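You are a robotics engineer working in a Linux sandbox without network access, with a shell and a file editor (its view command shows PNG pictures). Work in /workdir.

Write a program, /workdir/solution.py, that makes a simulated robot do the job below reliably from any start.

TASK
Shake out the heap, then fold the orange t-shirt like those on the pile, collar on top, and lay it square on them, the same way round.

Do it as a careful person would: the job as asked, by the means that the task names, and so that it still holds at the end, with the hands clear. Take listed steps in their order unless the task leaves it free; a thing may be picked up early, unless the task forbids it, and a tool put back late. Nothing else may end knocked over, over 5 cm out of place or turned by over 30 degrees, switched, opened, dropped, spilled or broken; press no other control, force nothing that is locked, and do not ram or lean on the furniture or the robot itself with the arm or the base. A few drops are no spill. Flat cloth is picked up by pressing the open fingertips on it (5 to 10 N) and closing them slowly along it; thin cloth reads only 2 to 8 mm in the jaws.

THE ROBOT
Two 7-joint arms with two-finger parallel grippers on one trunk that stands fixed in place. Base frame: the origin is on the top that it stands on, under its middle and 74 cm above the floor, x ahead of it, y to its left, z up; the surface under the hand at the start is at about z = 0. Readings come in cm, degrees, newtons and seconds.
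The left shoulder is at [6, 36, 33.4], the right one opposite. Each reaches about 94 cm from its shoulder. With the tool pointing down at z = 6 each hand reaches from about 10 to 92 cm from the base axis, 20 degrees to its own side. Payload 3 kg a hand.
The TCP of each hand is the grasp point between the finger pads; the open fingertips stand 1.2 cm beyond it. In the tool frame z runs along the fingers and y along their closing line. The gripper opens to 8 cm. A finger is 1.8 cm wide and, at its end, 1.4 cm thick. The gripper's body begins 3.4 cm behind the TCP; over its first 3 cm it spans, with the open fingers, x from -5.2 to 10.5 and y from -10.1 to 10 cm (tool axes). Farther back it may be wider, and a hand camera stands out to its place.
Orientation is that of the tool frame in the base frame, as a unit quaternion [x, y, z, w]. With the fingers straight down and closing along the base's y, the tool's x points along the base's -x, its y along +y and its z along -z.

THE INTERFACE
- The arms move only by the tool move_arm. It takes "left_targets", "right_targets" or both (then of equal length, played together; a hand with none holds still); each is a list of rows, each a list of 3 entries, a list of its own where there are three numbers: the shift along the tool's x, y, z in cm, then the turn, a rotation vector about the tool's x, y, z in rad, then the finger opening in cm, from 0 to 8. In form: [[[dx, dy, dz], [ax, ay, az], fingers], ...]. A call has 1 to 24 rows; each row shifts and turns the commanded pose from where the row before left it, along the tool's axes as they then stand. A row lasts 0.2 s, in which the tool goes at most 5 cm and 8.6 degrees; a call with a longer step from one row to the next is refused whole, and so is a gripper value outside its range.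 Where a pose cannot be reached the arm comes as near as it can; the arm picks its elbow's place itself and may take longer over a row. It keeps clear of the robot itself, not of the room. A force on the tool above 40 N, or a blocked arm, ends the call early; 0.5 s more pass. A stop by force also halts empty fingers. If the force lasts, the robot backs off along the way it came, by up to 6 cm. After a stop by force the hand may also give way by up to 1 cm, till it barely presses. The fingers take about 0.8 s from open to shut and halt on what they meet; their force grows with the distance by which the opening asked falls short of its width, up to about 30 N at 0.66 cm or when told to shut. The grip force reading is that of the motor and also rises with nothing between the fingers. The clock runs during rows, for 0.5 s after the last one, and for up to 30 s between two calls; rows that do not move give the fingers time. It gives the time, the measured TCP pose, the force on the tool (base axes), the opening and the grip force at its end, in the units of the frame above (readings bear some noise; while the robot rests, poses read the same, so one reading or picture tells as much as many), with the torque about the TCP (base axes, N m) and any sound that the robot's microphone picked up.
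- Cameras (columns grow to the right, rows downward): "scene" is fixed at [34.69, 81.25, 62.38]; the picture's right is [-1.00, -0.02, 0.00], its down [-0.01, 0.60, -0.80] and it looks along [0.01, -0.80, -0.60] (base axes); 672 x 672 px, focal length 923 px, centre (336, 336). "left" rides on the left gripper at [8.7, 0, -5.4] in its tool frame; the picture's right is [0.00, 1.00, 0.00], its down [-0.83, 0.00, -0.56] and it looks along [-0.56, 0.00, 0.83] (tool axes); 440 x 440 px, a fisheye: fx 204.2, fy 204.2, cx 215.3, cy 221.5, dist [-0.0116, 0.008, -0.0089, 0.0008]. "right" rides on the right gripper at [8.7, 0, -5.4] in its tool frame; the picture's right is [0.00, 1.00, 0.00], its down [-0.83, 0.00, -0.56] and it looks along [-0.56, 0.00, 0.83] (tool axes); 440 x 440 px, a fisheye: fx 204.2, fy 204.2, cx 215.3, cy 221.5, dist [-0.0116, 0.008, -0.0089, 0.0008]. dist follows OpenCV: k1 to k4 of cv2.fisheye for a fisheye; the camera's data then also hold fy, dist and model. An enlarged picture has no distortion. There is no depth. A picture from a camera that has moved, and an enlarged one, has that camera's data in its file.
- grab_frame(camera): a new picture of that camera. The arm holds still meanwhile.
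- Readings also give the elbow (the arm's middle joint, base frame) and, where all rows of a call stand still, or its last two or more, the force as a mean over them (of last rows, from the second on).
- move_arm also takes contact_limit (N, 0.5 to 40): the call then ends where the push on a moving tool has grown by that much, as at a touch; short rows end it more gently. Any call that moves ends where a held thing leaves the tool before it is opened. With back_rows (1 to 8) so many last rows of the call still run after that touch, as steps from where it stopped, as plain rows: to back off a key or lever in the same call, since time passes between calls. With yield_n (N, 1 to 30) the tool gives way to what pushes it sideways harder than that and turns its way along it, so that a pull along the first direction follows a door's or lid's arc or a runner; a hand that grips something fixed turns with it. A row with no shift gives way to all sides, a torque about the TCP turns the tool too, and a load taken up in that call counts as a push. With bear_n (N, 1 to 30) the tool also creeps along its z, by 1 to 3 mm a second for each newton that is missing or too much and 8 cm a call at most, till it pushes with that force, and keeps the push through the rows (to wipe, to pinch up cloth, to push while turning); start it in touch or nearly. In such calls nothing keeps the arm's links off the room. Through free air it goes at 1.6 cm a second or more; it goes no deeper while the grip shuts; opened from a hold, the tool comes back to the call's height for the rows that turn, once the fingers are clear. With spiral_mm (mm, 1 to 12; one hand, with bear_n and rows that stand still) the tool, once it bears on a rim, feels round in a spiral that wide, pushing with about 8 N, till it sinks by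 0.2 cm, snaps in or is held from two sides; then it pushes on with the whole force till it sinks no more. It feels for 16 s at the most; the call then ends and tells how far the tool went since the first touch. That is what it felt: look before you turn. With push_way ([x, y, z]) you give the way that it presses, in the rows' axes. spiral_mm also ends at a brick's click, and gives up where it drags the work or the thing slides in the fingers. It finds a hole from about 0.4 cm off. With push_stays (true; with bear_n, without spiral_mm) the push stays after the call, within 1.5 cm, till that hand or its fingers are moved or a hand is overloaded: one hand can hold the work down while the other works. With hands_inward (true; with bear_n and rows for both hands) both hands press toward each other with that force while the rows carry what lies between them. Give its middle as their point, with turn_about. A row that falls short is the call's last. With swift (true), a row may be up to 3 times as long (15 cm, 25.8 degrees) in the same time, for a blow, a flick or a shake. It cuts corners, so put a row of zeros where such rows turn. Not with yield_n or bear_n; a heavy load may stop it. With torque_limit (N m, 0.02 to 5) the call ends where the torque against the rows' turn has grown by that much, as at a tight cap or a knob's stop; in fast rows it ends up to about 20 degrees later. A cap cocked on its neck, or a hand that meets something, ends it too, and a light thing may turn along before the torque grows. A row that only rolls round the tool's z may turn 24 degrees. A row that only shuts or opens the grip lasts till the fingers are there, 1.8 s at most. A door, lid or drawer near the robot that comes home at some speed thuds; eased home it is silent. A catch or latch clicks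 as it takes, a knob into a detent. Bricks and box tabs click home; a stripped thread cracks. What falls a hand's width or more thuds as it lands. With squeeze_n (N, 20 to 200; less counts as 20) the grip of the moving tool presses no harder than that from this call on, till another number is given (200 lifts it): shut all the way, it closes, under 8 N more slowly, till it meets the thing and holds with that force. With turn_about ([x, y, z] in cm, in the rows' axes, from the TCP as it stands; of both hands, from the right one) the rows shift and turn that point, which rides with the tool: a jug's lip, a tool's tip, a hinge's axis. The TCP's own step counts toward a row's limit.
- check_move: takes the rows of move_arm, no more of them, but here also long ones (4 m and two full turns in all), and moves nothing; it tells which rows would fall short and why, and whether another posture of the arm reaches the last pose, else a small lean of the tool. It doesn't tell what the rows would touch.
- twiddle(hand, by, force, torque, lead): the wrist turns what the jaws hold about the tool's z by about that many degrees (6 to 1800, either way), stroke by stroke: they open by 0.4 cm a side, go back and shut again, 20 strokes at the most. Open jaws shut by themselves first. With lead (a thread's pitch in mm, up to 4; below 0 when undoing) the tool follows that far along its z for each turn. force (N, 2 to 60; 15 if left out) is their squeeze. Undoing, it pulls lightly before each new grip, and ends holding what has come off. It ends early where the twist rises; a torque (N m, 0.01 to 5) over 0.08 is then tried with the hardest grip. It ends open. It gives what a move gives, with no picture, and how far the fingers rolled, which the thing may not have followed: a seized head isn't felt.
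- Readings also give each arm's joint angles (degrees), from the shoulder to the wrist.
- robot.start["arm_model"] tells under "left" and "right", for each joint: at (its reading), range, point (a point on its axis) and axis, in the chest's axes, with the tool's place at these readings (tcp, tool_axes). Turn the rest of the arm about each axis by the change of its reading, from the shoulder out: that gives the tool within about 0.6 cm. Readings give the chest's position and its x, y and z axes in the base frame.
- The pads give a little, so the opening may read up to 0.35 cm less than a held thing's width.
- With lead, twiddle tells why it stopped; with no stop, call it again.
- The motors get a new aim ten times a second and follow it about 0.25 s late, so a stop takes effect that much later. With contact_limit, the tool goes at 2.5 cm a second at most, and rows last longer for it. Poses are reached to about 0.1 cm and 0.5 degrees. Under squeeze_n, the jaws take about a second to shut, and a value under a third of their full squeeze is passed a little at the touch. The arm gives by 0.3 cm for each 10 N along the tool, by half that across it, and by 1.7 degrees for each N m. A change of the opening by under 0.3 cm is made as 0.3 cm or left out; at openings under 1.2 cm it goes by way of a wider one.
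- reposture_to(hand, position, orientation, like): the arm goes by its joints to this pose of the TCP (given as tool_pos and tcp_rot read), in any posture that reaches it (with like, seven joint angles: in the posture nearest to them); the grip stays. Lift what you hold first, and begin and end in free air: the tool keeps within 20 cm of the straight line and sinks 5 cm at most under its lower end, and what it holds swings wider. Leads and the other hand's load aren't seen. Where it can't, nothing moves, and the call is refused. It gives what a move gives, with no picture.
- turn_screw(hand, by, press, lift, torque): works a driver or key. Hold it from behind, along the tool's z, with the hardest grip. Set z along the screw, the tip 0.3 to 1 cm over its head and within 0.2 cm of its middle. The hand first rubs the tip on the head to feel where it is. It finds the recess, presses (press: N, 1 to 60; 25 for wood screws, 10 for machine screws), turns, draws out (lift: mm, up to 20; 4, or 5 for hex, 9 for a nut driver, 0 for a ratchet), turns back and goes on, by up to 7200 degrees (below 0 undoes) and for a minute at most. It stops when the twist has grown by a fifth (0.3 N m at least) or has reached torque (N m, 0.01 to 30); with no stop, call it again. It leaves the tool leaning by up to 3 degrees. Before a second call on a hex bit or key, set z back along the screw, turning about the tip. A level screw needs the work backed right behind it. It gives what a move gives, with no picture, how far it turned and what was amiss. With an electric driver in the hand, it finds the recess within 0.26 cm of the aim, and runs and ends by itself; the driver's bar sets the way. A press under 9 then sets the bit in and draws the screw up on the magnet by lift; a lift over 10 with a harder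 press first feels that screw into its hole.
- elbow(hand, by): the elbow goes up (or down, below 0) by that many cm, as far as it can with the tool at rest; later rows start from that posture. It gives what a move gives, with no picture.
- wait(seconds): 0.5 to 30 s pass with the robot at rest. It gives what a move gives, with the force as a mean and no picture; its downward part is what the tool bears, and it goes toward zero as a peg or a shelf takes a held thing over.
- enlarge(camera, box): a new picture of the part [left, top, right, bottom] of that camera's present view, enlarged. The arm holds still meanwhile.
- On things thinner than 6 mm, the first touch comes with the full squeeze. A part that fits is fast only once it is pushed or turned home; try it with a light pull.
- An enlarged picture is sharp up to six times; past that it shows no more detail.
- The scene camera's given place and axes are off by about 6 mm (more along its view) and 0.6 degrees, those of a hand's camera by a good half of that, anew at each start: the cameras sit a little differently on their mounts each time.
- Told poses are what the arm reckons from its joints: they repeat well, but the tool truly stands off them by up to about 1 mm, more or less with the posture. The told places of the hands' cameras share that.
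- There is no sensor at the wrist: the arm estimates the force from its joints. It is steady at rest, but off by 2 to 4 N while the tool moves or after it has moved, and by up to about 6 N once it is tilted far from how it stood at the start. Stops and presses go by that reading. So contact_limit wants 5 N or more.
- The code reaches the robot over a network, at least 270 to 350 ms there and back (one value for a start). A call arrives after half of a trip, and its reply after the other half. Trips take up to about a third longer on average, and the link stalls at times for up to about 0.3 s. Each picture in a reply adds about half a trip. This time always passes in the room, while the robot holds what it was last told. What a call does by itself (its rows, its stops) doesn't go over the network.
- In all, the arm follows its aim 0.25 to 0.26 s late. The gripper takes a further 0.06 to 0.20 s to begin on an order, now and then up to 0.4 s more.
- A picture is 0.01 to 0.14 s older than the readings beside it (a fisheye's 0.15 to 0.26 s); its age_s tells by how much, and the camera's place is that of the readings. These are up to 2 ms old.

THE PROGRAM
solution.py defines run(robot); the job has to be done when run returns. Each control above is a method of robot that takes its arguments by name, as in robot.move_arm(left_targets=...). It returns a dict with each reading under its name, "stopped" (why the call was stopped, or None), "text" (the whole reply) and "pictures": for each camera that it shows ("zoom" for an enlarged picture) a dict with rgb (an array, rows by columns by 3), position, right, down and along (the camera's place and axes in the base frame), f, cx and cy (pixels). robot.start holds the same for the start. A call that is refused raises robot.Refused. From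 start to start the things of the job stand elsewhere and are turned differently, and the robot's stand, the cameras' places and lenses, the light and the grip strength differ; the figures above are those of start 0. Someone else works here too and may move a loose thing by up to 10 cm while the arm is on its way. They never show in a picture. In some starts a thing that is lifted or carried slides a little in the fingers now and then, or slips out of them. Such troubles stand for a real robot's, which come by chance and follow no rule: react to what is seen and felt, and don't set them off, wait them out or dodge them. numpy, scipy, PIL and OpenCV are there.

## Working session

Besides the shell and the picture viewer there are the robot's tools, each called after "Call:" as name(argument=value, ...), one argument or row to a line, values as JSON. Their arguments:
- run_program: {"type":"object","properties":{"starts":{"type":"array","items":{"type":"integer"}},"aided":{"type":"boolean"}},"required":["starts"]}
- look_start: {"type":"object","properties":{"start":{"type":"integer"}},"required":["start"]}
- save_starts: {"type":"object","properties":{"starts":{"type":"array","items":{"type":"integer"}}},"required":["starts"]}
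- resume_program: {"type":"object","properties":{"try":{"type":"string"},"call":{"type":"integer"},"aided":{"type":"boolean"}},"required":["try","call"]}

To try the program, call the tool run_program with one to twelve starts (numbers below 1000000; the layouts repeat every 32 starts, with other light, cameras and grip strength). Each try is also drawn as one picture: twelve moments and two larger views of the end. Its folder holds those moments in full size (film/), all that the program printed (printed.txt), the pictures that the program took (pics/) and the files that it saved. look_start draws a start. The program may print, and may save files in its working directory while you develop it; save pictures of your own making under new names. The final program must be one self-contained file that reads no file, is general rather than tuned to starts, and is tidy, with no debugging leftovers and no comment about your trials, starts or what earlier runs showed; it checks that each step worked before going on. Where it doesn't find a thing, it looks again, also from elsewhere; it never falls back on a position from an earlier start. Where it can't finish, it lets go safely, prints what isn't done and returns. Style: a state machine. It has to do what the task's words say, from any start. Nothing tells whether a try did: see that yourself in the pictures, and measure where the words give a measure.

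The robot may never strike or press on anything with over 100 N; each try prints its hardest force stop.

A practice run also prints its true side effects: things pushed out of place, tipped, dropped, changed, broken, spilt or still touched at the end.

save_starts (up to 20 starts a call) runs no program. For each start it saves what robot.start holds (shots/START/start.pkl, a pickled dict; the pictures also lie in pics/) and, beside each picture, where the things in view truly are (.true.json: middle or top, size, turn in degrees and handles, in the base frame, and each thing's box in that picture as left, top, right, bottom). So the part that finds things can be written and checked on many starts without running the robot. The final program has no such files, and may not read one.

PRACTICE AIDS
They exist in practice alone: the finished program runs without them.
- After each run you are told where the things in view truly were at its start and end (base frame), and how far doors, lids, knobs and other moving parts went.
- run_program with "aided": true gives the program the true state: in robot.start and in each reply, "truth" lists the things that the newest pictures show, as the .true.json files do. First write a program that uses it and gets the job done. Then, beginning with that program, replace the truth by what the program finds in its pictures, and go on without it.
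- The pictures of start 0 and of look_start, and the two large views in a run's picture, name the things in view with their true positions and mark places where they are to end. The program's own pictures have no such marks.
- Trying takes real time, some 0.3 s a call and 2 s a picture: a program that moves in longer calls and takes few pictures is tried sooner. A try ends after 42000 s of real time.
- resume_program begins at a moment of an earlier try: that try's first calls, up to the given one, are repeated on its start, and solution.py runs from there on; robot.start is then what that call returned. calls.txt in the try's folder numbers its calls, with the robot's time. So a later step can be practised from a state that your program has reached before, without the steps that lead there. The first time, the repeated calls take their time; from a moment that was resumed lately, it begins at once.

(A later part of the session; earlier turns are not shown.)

Call:
run_program(
  starts=[363,381,361,382,362,352,353,359,355,366,368,374],
  aided=true,
)

```text
start 363: the program ran to its end; ended at 265 s after 95 calls; force stops 0; side effects: none; picture: runs/025_start363/film.png
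truly, at the start (base frame, cm): orange t-shirt middle [30.1, 30.4, 3.2], its own corners (two of the hem, then the upper outer ends) [[21.6, 32.3, 0.2], [29.1, 31.2, 0.1], [30.3, 19.4, 0.1], [27.7, 39.4, 0.1]], the middle of its top edge [37.1, 24.3, 0.2], 21% lying open
truly, at the end (base frame, cm): orange t-shirt middle [33.8, 10.6, 2.4], its own corners (two of the hem, then the upper outer ends) [[37.2, 13.0, 4.7], [29.7, 4.0, 0.2], [32.5, 9.4, 0.1], [33.9, 16.7, 0.4]], the middle of its top edge [24.4, 15.6, 0.2], 20% lying open; folded teal t-shirt middle [28.7, -42.2, 3.1], turned -117.0 degrees; folded white t-shirt middle [28.5, -41.3, 1.0], turned -120.0 degrees
turn_over: a pinch came up empty
turn_over: a pinch came up empty
turn_over: a pinch came up empty
turn_over: the cloth slipped out of the fingers
survey@0 inspect@5 hang@8 inspect@16 shake_open@20 inspect@27 turn_over@30 inspect_sides@39 turn_over@46 recover@50 inspect_sides@52 turn_over@58 recover@62 inspect_sides@64 turn_over@69 recover@73 inspect_sides@75 turn_over@81 recover@85 inspect_sides@88 hang@95 t 263.8 real 2838

start 381: the program ran to its end; ended at 73 s after 32 calls; force stops 0; side effects: none; picture: runs/025_start381/film.png
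truly, at the start (base frame, cm): orange t-shirt middle [28.1, 33.0, 3.2], its own corners (two of the hem, then the upper outer ends) [[19.4, 32.9, 0.2], [27.0, 33.5, 0.1], [30.9, 22.4, 0.1], [23.7, 41.3, 0.1]], the middle of its top edge [36.3, 28.7, 0.2], 21% lying open
truly, at the end (base frame, cm): orange t-shirt middle [36.6, 5.9, 1.4], its own corners (two of the hem, then the upper outer ends) [[42.8, 26.6, 0.4], [43.4, 13.2, 2.9], [35.9, -19.0, 0.7], [32.5, 17.3, 0.1]], the middle of its top edge [29.7, 3.4, 4.2], 39% lying open; folded teal t-shirt middle [33.2, -42.5, 3.1], turned -99.0 degrees; folded white t-shirt middle [33.0, -42.7, 1.0], turned -102.0 degrees
shake_open: a pinch came up empty
shake_open: the hands have no room to take the shirt there
shake_open: the hands have no room to take the shirt there
survey@0 inspect@6 hang@9 inspect@17 shake_open@20 recover@23 inspect@25 shake_open@28 recover@28 inspect@28 shake_open@30 recover@30 inspect@30 shake_open@32 t 68.8 real 1009

start 361: the program ran to its end; ended at 180 s after 68 calls; force stops 0; side effects: child tee is still touched; picture: runs/025_start361/film.png
truly, at the start (base frame, cm): orange t-shirt middle [30.5, 31.9, 3.2], its own corners (two of the hem, then the upper outer ends) [[22.9, 27.6, 0.2], [29.3, 31.8, 0.1], [38.0, 23.9, 0.1], [22.6, 37.0, 0.1]], the middle of its top edge [39.8, 32.0, 0.2], 21% lying open
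truly, at the end (base frame, cm): orange t-shirt middle [40.1, 0.7, 0.9], its own corners (two of the hem, then the upper outer ends) [[25.9, 19.0, 0.2], [25.2, -10.2, 0.5], [42.8, -23.3, 0.1], [44.5, 20.9, 0.1]], the middle of its top edge [36.2, -1.8, 0.6], 58% lying open; folded teal t-shirt middle [30.9, -42.1, 3.1], turned -70.0 degrees; folded white t-shirt middle [30.6, -41.6, 1.0], turned -72.0 degrees; flowerpot middle [33.0, -64.5, 4.5], turned -180.0 degrees
turn_over: a pinch came up empty
turn_over: a pinch came up empty
turn_over: a pinch came up empty
shake_open: a pinch came up empty
shake_open: a pinch came up empty
survey@0 inspect@6 hang@9 inspect@17 shake_open@20 inspect@27 turn_over@30 recover@33 inspect@35 turn_over@38 recover@42 inspect@44 turn_over@48 recover@52 inspect@54 shake_open@57 recover@60 inspect@62 shake_open@65 recover@68 t 180.1 real 2424

start 382: the program ran to its end; ended at 294 s after 111 calls; force stops 0; side effects: child tee is still touched; picture: runs/025_start382/film.png
truly, at the start (base frame, cm): orange t-shirt middle [35.7, 43.6, 3.2], its own corners (two of the hem, then the upper outer ends) [[27.0, 42.3, 0.2], [34.5, 43.9, 0.1], [39.8, 33.4, 0.1], [30.2, 51.2, 0.1]], the middle of its top edge [44.4, 40.3, 0.2], 20% lying open
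truly, at the end (base frame, cm): orange t-shirt middle [31.0, 15.3, 1.1], its own corners (two of the hem, then the upper outer ends) [[44.3, 30.4, 1.4], [42.0, 1.2, 1.5], [25.3, -2.7, 0.1], [24.6, 33.4, 2.3]], the middle of its top edge [13.1, 15.1, 0.2], 74% lying open
turn_over: a pinch came up empty
turn_over: a pinch came up empty
turn_over: a pinch came up empty
turn_over: a hand did not get to its place
fold_side: a hand did not get to its place
survey@0 inspect@6 hang@9 inspect@16 shake_open@19 inspect@26 turn_over@29 recover@33 inspect@35 turn_over@39 recover@44 inspect@46 turn_over@50 recover@54 inspect@56 turn_over@61 recover@65 inspect@68 turn_over@71 inspect_sides@79 turn_over@83 inspect_sides@90 draw_sleeves@96 inspect_sides@102 fold_side@106 recover@111 t 293.9 real 3259

start 362: the program ran to its end; ended at 204 s after 70 calls; force stops 0; side effects: child tee is still touched; picture: runs/025_start362/film.png
truly, at the start (base frame, cm): orange t-shirt middle [31.2, 38.5, 3.2], its own corners (two of the hem, then the upper outer ends) [[22.8, 35.8, 0.2], [29.9, 38.6, 0.1], [37.0, 29.2, 0.1], [24.5, 45.0, 0.1]], the middle of its top edge [40.3, 36.8, 0.2], 20% lying open
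truly, at the end (base frame, cm): orange t-shirt middle [34.1, -2.8, 1.4], its own corners (two of the hem, then the upper outer ends) [[48.7, 13.3, 5.8], [48.5, -13.3, 6.0], [27.1, -19.2, 0.1], [26.6, 12.6, 0.1]], the middle of its top edge [17.9, -6.4, 0.2], 68% lying open; folded teal t-shirt middle [33.1, -36.6, 3.1], turned -71.0 degrees; folded white t-shirt middle [32.9, -36.0, 1.0], turned -74.0 degrees
turn_over: stopped in row 8 (left hand): the arm was blocked (arm near the other arm); the commanded pose is now the measured one
recover: a hand did not get to its place
turn_over: stopped in row 8 (left hand): the arm was blocked (arm near the other arm); the commanded pose is now the measured one
recover: a hand did not get to its place
turn_over: a hand did not get to its place
survey@0 inspect@6 hang@9 inspect@16 shake_open@19 inspect@26 turn_over@29 recover@37 recover@39 inspect@39 turn_over@47 recover@56 recover@58 inspect@58 turn_over@62 recover@70 t 204.0 real 2625

start 352: the program ran to its end; ended at 283 s after 103 calls; force stops 0; side effects: none; picture: runs/025_start352/film.png
truly, at the start (base frame, cm): orange t-shirt middle [42.1, 31.9, 3.2], its own corners (two of the hem, then the upper outer ends) [[34.2, 28.2, 0.2], [40.9, 31.9, 0.1], [49.0, 23.4, 0.1], [34.6, 37.6, 0.1]], the middle of its top edge [51.4, 31.3, 0.2], 21% lying open
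truly, at the end (base frame, cm): orange t-shirt middle [40.2, -31.5, 4.8], its own corners (two of the hem, then the upper outer ends) [[21.9, -35.3, 5.8], [26.7, -37.5, 4.6], [49.6, -24.4, 3.1], [47.8, -30.3, 3.9]], the middle of its top edge [43.0, -20.4, 0.2], 31% lying open; folded teal t-shirt middle [34.3, -35.7, 3.1], turned -80.0 degrees; folded white t-shirt middle [34.2, -34.7, 1.0], turned -82.0 degrees; flowerpot middle [43.0, -64.5, 4.5], turned -180.0 degrees
survey@0 inspect@5 hang@8 inspect@16 shake_open@19 inspect@26 turn_over@29 inspect_sides@36 turn_over@43 inspect_sides@50 draw_sleeves@54 inspect_sides@60 fold_side@64 inspect_sides@70 fold_side@74 inspect_sides@79 fold_hem@82 inspect_packet@87 stack@92 check@98 hang@103 t 281.4 real 3947

start 353: the program ran to its end; ended at 339 s after 127 calls; force stops 0; side effects: none; picture: runs/025_start353/film.png
truly, at the start (base frame, cm): orange t-shirt middle [42.3, 29.1, 3.2], its own corners (two of the hem, then the upper outer ends) [[33.8, 27.2, 0.2], [41.1, 29.3, 0.1], [47.2, 19.2, 0.1], [36.2, 36.2, 0.1]], the middle of its top edge [51.2, 26.5, 0.2], 21% lying open
truly, at the end (base frame, cm): orange t-shirt middle [36.9, 6.5, 1.7], its own corners (two of the hem, then the upper outer ends) [[49.6, 9.7, 0.5], [41.7, 7.9, 2.4], [35.0, 10.1, 3.9], [31.6, 11.3, 1.3]], the middle of its top edge [21.6, 7.1, 0.2], 27% lying open; folded teal t-shirt middle [31.7, -38.0, 3.1], turned -92.0 degrees; folded white t-shirt middle [31.5, -37.9, 1.0], turned -95.0 degrees
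fold_hem: stopped in row 3 (right hand): the arm was blocked; the commanded pose is now the measured one
fold_hem: the cloth slipped out of the fingers
survey@0 inspect@6 hang@9 inspect@17 shake_open@21 inspect@28 shake_open@31 inspect@38 turn_over@41 inspect_sides@50 turn_over@55 inspect_sides@63 draw_sleeves@66 inspect_sides@72 fold_side@75 inspect_sides@80 fold_side@83 inspect_sides@88 fold_hem@91 recover@96 inspect_sides@99 fold_hem@103 recover@108 inspect_sides@111 fold_hem@115 inspect_packet@121 hang@127 t 337.6 real 4219

start 359: the program ran to its end; ended at 259 s after 97 calls; force stops 1, the hardest at 46 N; side effects: none; picture: runs/025_start359/film.png
truly, at the start (base frame, cm): orange t-shirt middle [44.9, 46.2, 3.2], its own corners (two of the hem, then the upper outer ends) [[36.1, 45.4, 0.2], [43.7, 46.6, 0.1], [48.4, 35.8, 0.1], [39.8, 54.0, 0.1]], the middle of its top edge [53.4, 42.5, 0.2], 21% lying open; folded teal t-shirt middle [42.3, -34.1, 3.1], turned -104.0 degrees
truly, at the end (base frame, cm): orange t-shirt middle [40.7, -35.5, 6.1], its own corners (two of the hem, then the upper outer ends) [[30.6, -28.2, 2.3], [42.5, -36.5, 4.6], [44.2, -33.4, 4.2], [45.6, -38.1, 4.7]], the middle of its top edge [55.5, -36.6, 3.4], 28% lying open; folded teal t-shirt middle [43.1, -35.5, 3.1], turned -100.0 degrees; folded white t-shirt middle [42.9, -35.6, 1.0], turned -103.0 degrees; flowerpot middle [43.0, -54.5, 4.5], turned 180.0 degrees; yellow peg middle [30.5, -50.5, 0.8], turned -10.0 degrees
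fold_side: stopped in row 7 (left hand): the force on the tool passed its limit at 46 N (the readings are from after the stop); the commanded pose is now the measured one
The shirt lies folded on the pile.
survey@0 inspect@6 hang@9 inspect@17 shake_open@21 inspect@28 turn_over@31 inspect_sides@39 draw_sleeves@43 inspect_sides@49 fold_side@52 inspect_sides@57 fold_side@60 recover@62 inspect_sides@64 fold_side@67 inspect_sides@72 fold_hem@76 inspect_packet@81 stack@86 check@92 t 258.1 real 3609

start 355: the program ran to its end; ended at 180 s after 69 calls; force stops 1, the hardest at 46 N; side effects: child tee is still touched; picture: runs/025_start355/film.png
truly, at the start (base frame, cm): orange t-shirt middle [50.8, 26.2, 3.2], its own corners (two of the hem, then the upper outer ends) [[42.8, 22.7, 0.2], [49.6, 26.2, 0.1], [57.5, 17.4, 0.1], [43.6, 32.1, 0.1]], the middle of its top edge [60.1, 25.3, 0.2], 21% lying open
truly, at the end (base frame, cm): orange t-shirt middle [54.0, 0.0, 0.6], its own corners (two of the hem, then the upper outer ends) [[37.9, 17.3, 0.2], [38.4, -10.8, 0.8], [60.3, -24.7, 0.4], [61.5, 20.2, 0.3]], the middle of its top edge [50.2, -1.3, 0.6], 65% lying open; folded white t-shirt middle [52.3, -36.3, 1.0], turned -105.0 degrees; folded teal t-shirt middle [52.4, -36.4, 3.1], turned -103.0 degrees
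turn_over: a pinch came up empty
turn_over: a pinch came up empty
turn_over: a pinch came up empty
turn_over: a pinch came up empty
turn_over: a pinch came up empty
survey@0 inspect@6 hang@9 inspect@16 shake_open@20 inspect@27 turn_over@30 recover@33 inspect@35 turn_over@38 recover@41 inspect@43 turn_over@46 recover@50 inspect@52 turn_over@56 recover@60 inspect@62 turn_over@66 recover@69 t 180.2 real 2269

start 366: the program ran to its end; ended at 275 s after 99 calls; force stops 0; side effects: none; picture: runs/025_start366/film.png
truly, at the start (base frame, cm): orange t-shirt middle [52.2, 40.0, 3.2], its own corners (two of the hem, then the upper outer ends) [[43.6, 38.2, 0.2], [51.0, 40.2, 0.1], [57.0, 30.1, 0.1], [46.3, 47.2, 0.1]], the middle of its top edge [61.1, 37.3, 0.2], 21% lying open
truly, at the end (base frame, cm): orange t-shirt middle [41.5, -34.2, 5.0], its own corners (two of the hem, then the upper outer ends) [[34.9, -22.0, 4.3], [37.5, -29.8, 5.5], [49.6, -40.1, 5.6], [56.7, -33.2, 0.1]], the middle of its top edge [48.1, -40.0, 4.2], 32% lying open; folded teal t-shirt middle [41.0, -29.4, 3.1], turned -122.0 degrees; folded white t-shirt middle [40.9, -28.6, 1.0], turned -124.0 degrees; flowerpot middle [53.0, -54.5, 4.5], turned 180.0 degrees; yellow peg middle [40.5, -50.5, 0.8], turned -10.0 degrees
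turn_over: a pinch came up empty
survey@0 inspect@6 hang@9 inspect@16 shake_open@20 inspect@27 turn_over@30 recover@34 inspect@36 turn_over@41 inspect_sides@49 draw_sleeves@55 inspect_sides@61 fold_side@64 inspect_sides@69 fold_side@72 inspect_sides@77 fold_hem@80 inspect_packet@85 stack@90 check@96 hang@99 t 273.7 real 3921

start 368: the program ran to its end; ended at 272 s after 106 calls; force stops 2, the hardest at 56 N; side effects: none; picture: runs/025_start368/film.png
truly, at the start (base frame, cm): orange t-shirt middle [40.4, 46.8, 3.2], its own corners (two of the hem, then the upper outer ends) [[31.6, 46.8, 0.2], [39.2, 47.3, 0.1], [43.0, 36.2, 0.1], [36.0, 55.1, 0.1]], the middle of its top edge [48.5, 42.4, 0.2], 21% lying open; folded teal t-shirt middle [49.1, -26.2, 3.1], turned -105.0 degrees; folded white t-shirt middle [48.9, -25.8, 1.0], turned -108.0 degrees
truly, at the end (base frame, cm): orange t-shirt middle [45.5, -21.6, 5.9], its own corners (two of the hem, then the upper outer ends) [[52.2, -22.0, 4.3], [49.2, -31.6, 4.6], [48.7, -19.8, 5.7], [45.1, -25.4, 6.9]], the middle of its top edge [55.0, -28.6, 4.3], 25% lying open; folded teal t-shirt middle [47.1, -22.8, 3.1], turned -130.0 degrees; folded white t-shirt middle [48.4, -30.3, 1.0], turned -121.0 degrees; flowerpot middle [48.0, -49.5, 4.5], turned 180.0 degrees
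fold_side: stopped in row 5 (left hand): the force on the tool passed its limit at 40 N (the readings are from after the stop); the commanded pose is now the measured one
fold_side: a hand did not get to its place
The shirt lies folded on the pile.
survey@0 inspect@6 hang@9 inspect@16 shake_open@19 inspect@26 shake_open@29 inspect@36 turn_over@39 inspect_sides@48 fold_side@53 inspect_sides@59 fold_side@62 recover@64 inspect_sides@66 fold_side@69 recover@71 inspect_sides@71 fold_side@74 inspect_sides@79 fold_hem@82 inspect_packet@88 stack@96 check@102 t 270.8 real 3711

start 374: the program ran to its end; ended at 264 s after 102 calls; force stops 0; side effects: none; picture: runs/025_start374/film.png
truly, at the start (base frame, cm): orange t-shirt middle [47.1, 34.4, 3.2], its own corners (two of the hem, then the upper outer ends) [[39.9, 29.4, 0.2], [45.9, 34.1, 0.1], [55.3, 27.1, 0.1], [38.8, 38.7, 0.1]], the middle of its top edge [56.3, 35.3, 0.2], 21% lying open
truly, at the end (base frame, cm): orange t-shirt middle [55.2, -40.1, 6.0], its own corners (two of the hem, then the upper outer ends) [[56.4, -36.3, 4.3], [57.2, -44.3, 4.4], [60.6, -46.8, 4.3], [60.7, -42.4, 6.1]], the middle of its top edge [67.4, -38.5, 1.5], 26% lying open; folded teal t-shirt middle [55.2, -39.3, 3.1], turned -83.0 degrees; folded white t-shirt middle [55.2, -38.6, 1.0], turned -85.0 degrees; flowerpot middle [53.0, -64.5, 4.5], turned 180.0 degrees
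The shirt lies folded on the pile.
survey@0 inspect@5 hang@8 inspect@16 shake_open@19 inspect@26 turn_over@31 inspect_sides@40 turn_over@44 inspect_sides@52 draw_sleeves@55 inspect_sides@61 fold_side@64 inspect_sides@70 fold_side@73 inspect_sides@78 fold_hem@81 inspect_packet@87 stack@93 check@99 t 262.9 real 3722
```

```bash
cd /workdir; python3 tools/rows.py 025 s=2.5 per=10 grid=0 box=5,70,-30,45 skip=1 all=1
```

```text
(1944, 1870, 3)
```

View /workdir/viz/a.png

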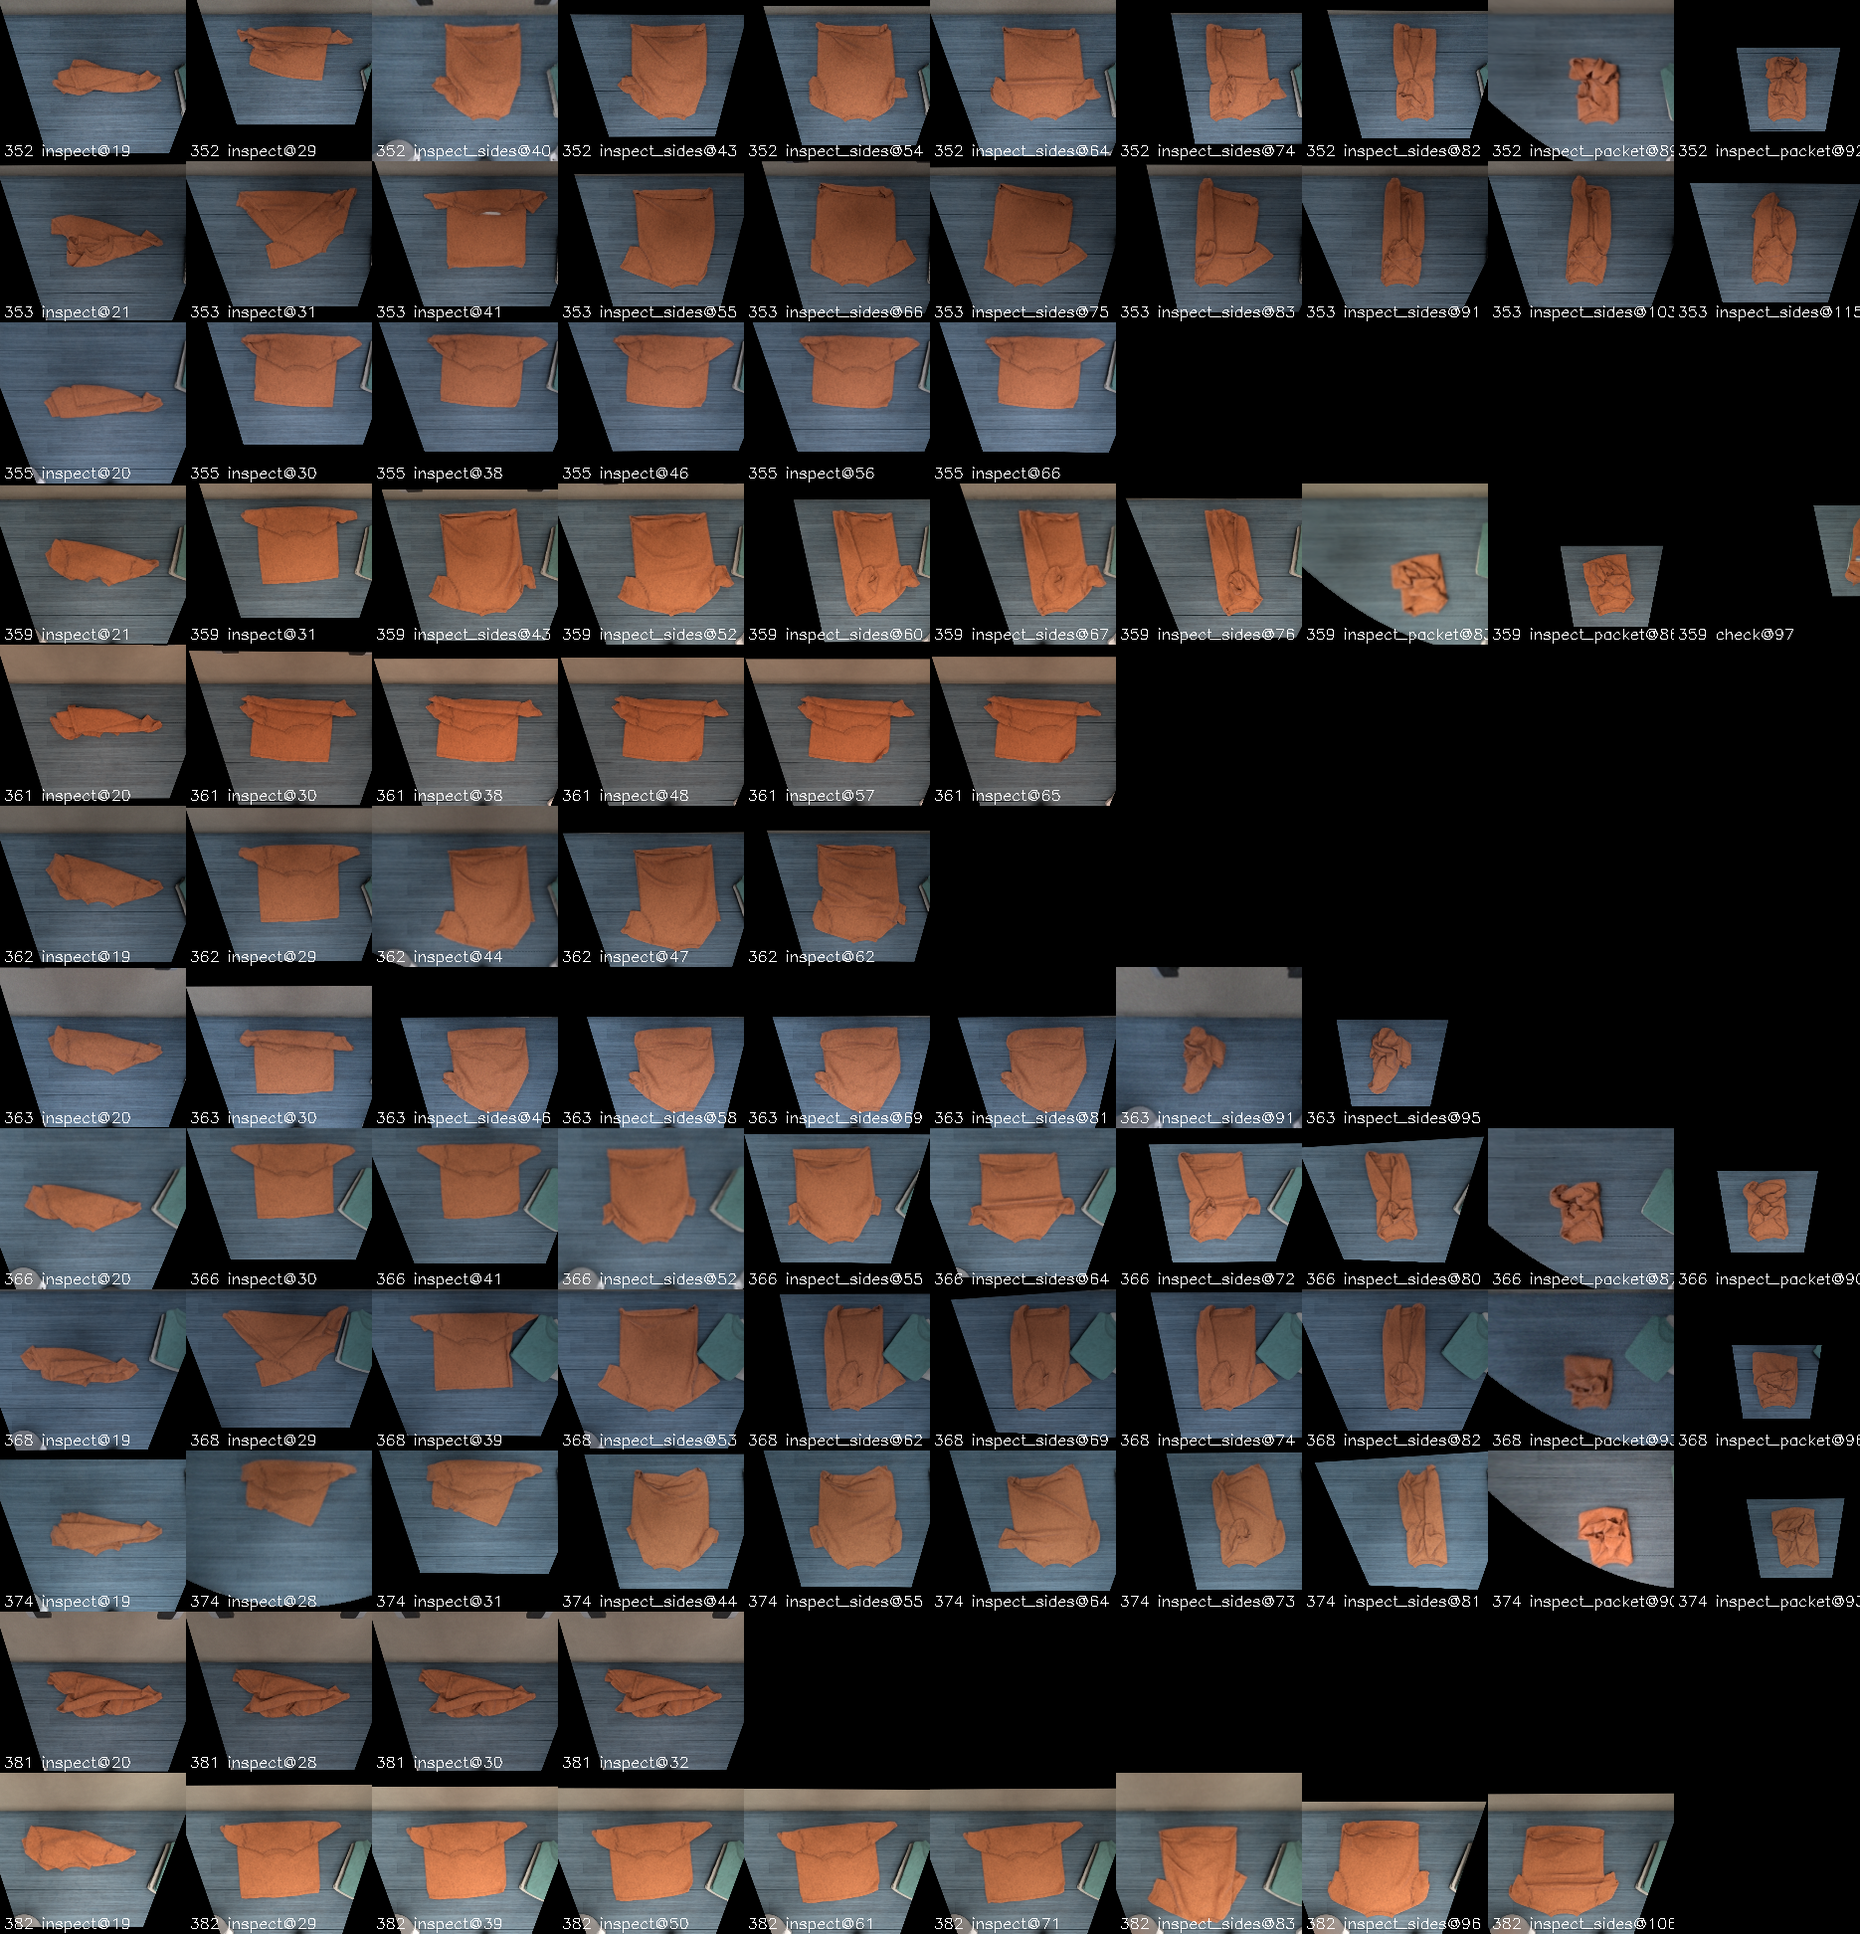

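```bash
cd /workdir; python3 tools/final.py 025 s=11 per=5 all=1; cp viz/a.png viz/b.png; python3 tools/rows.py 025 352 353 359 366 368 374 s=6 per=6 flow=1 grid=1 box=12,66,-22,28 tags=inspect_packet z=1.3
```

```text
(352, 1650, 3)
(324, 1800, 3)
```

View /workdir/viz/b.png

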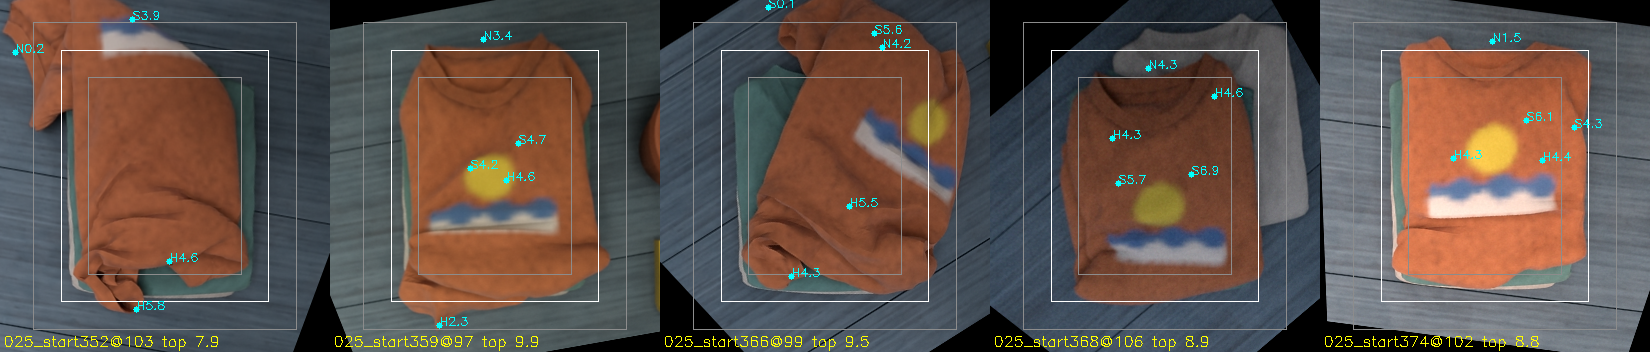

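View /workdir/viz/a.png

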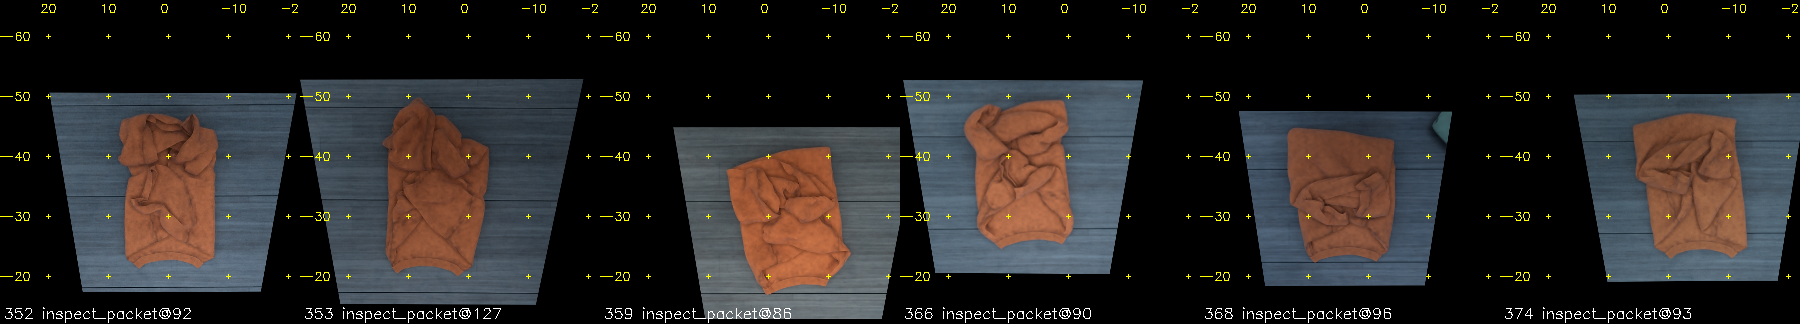

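```bash
cd /workdir; wc -l src/*.py
```

```text
   72 src/a_base.py
  305 src/b_vision.py
  332 src/c_motion.py
  590 src/d_task.py
 1299 total
```

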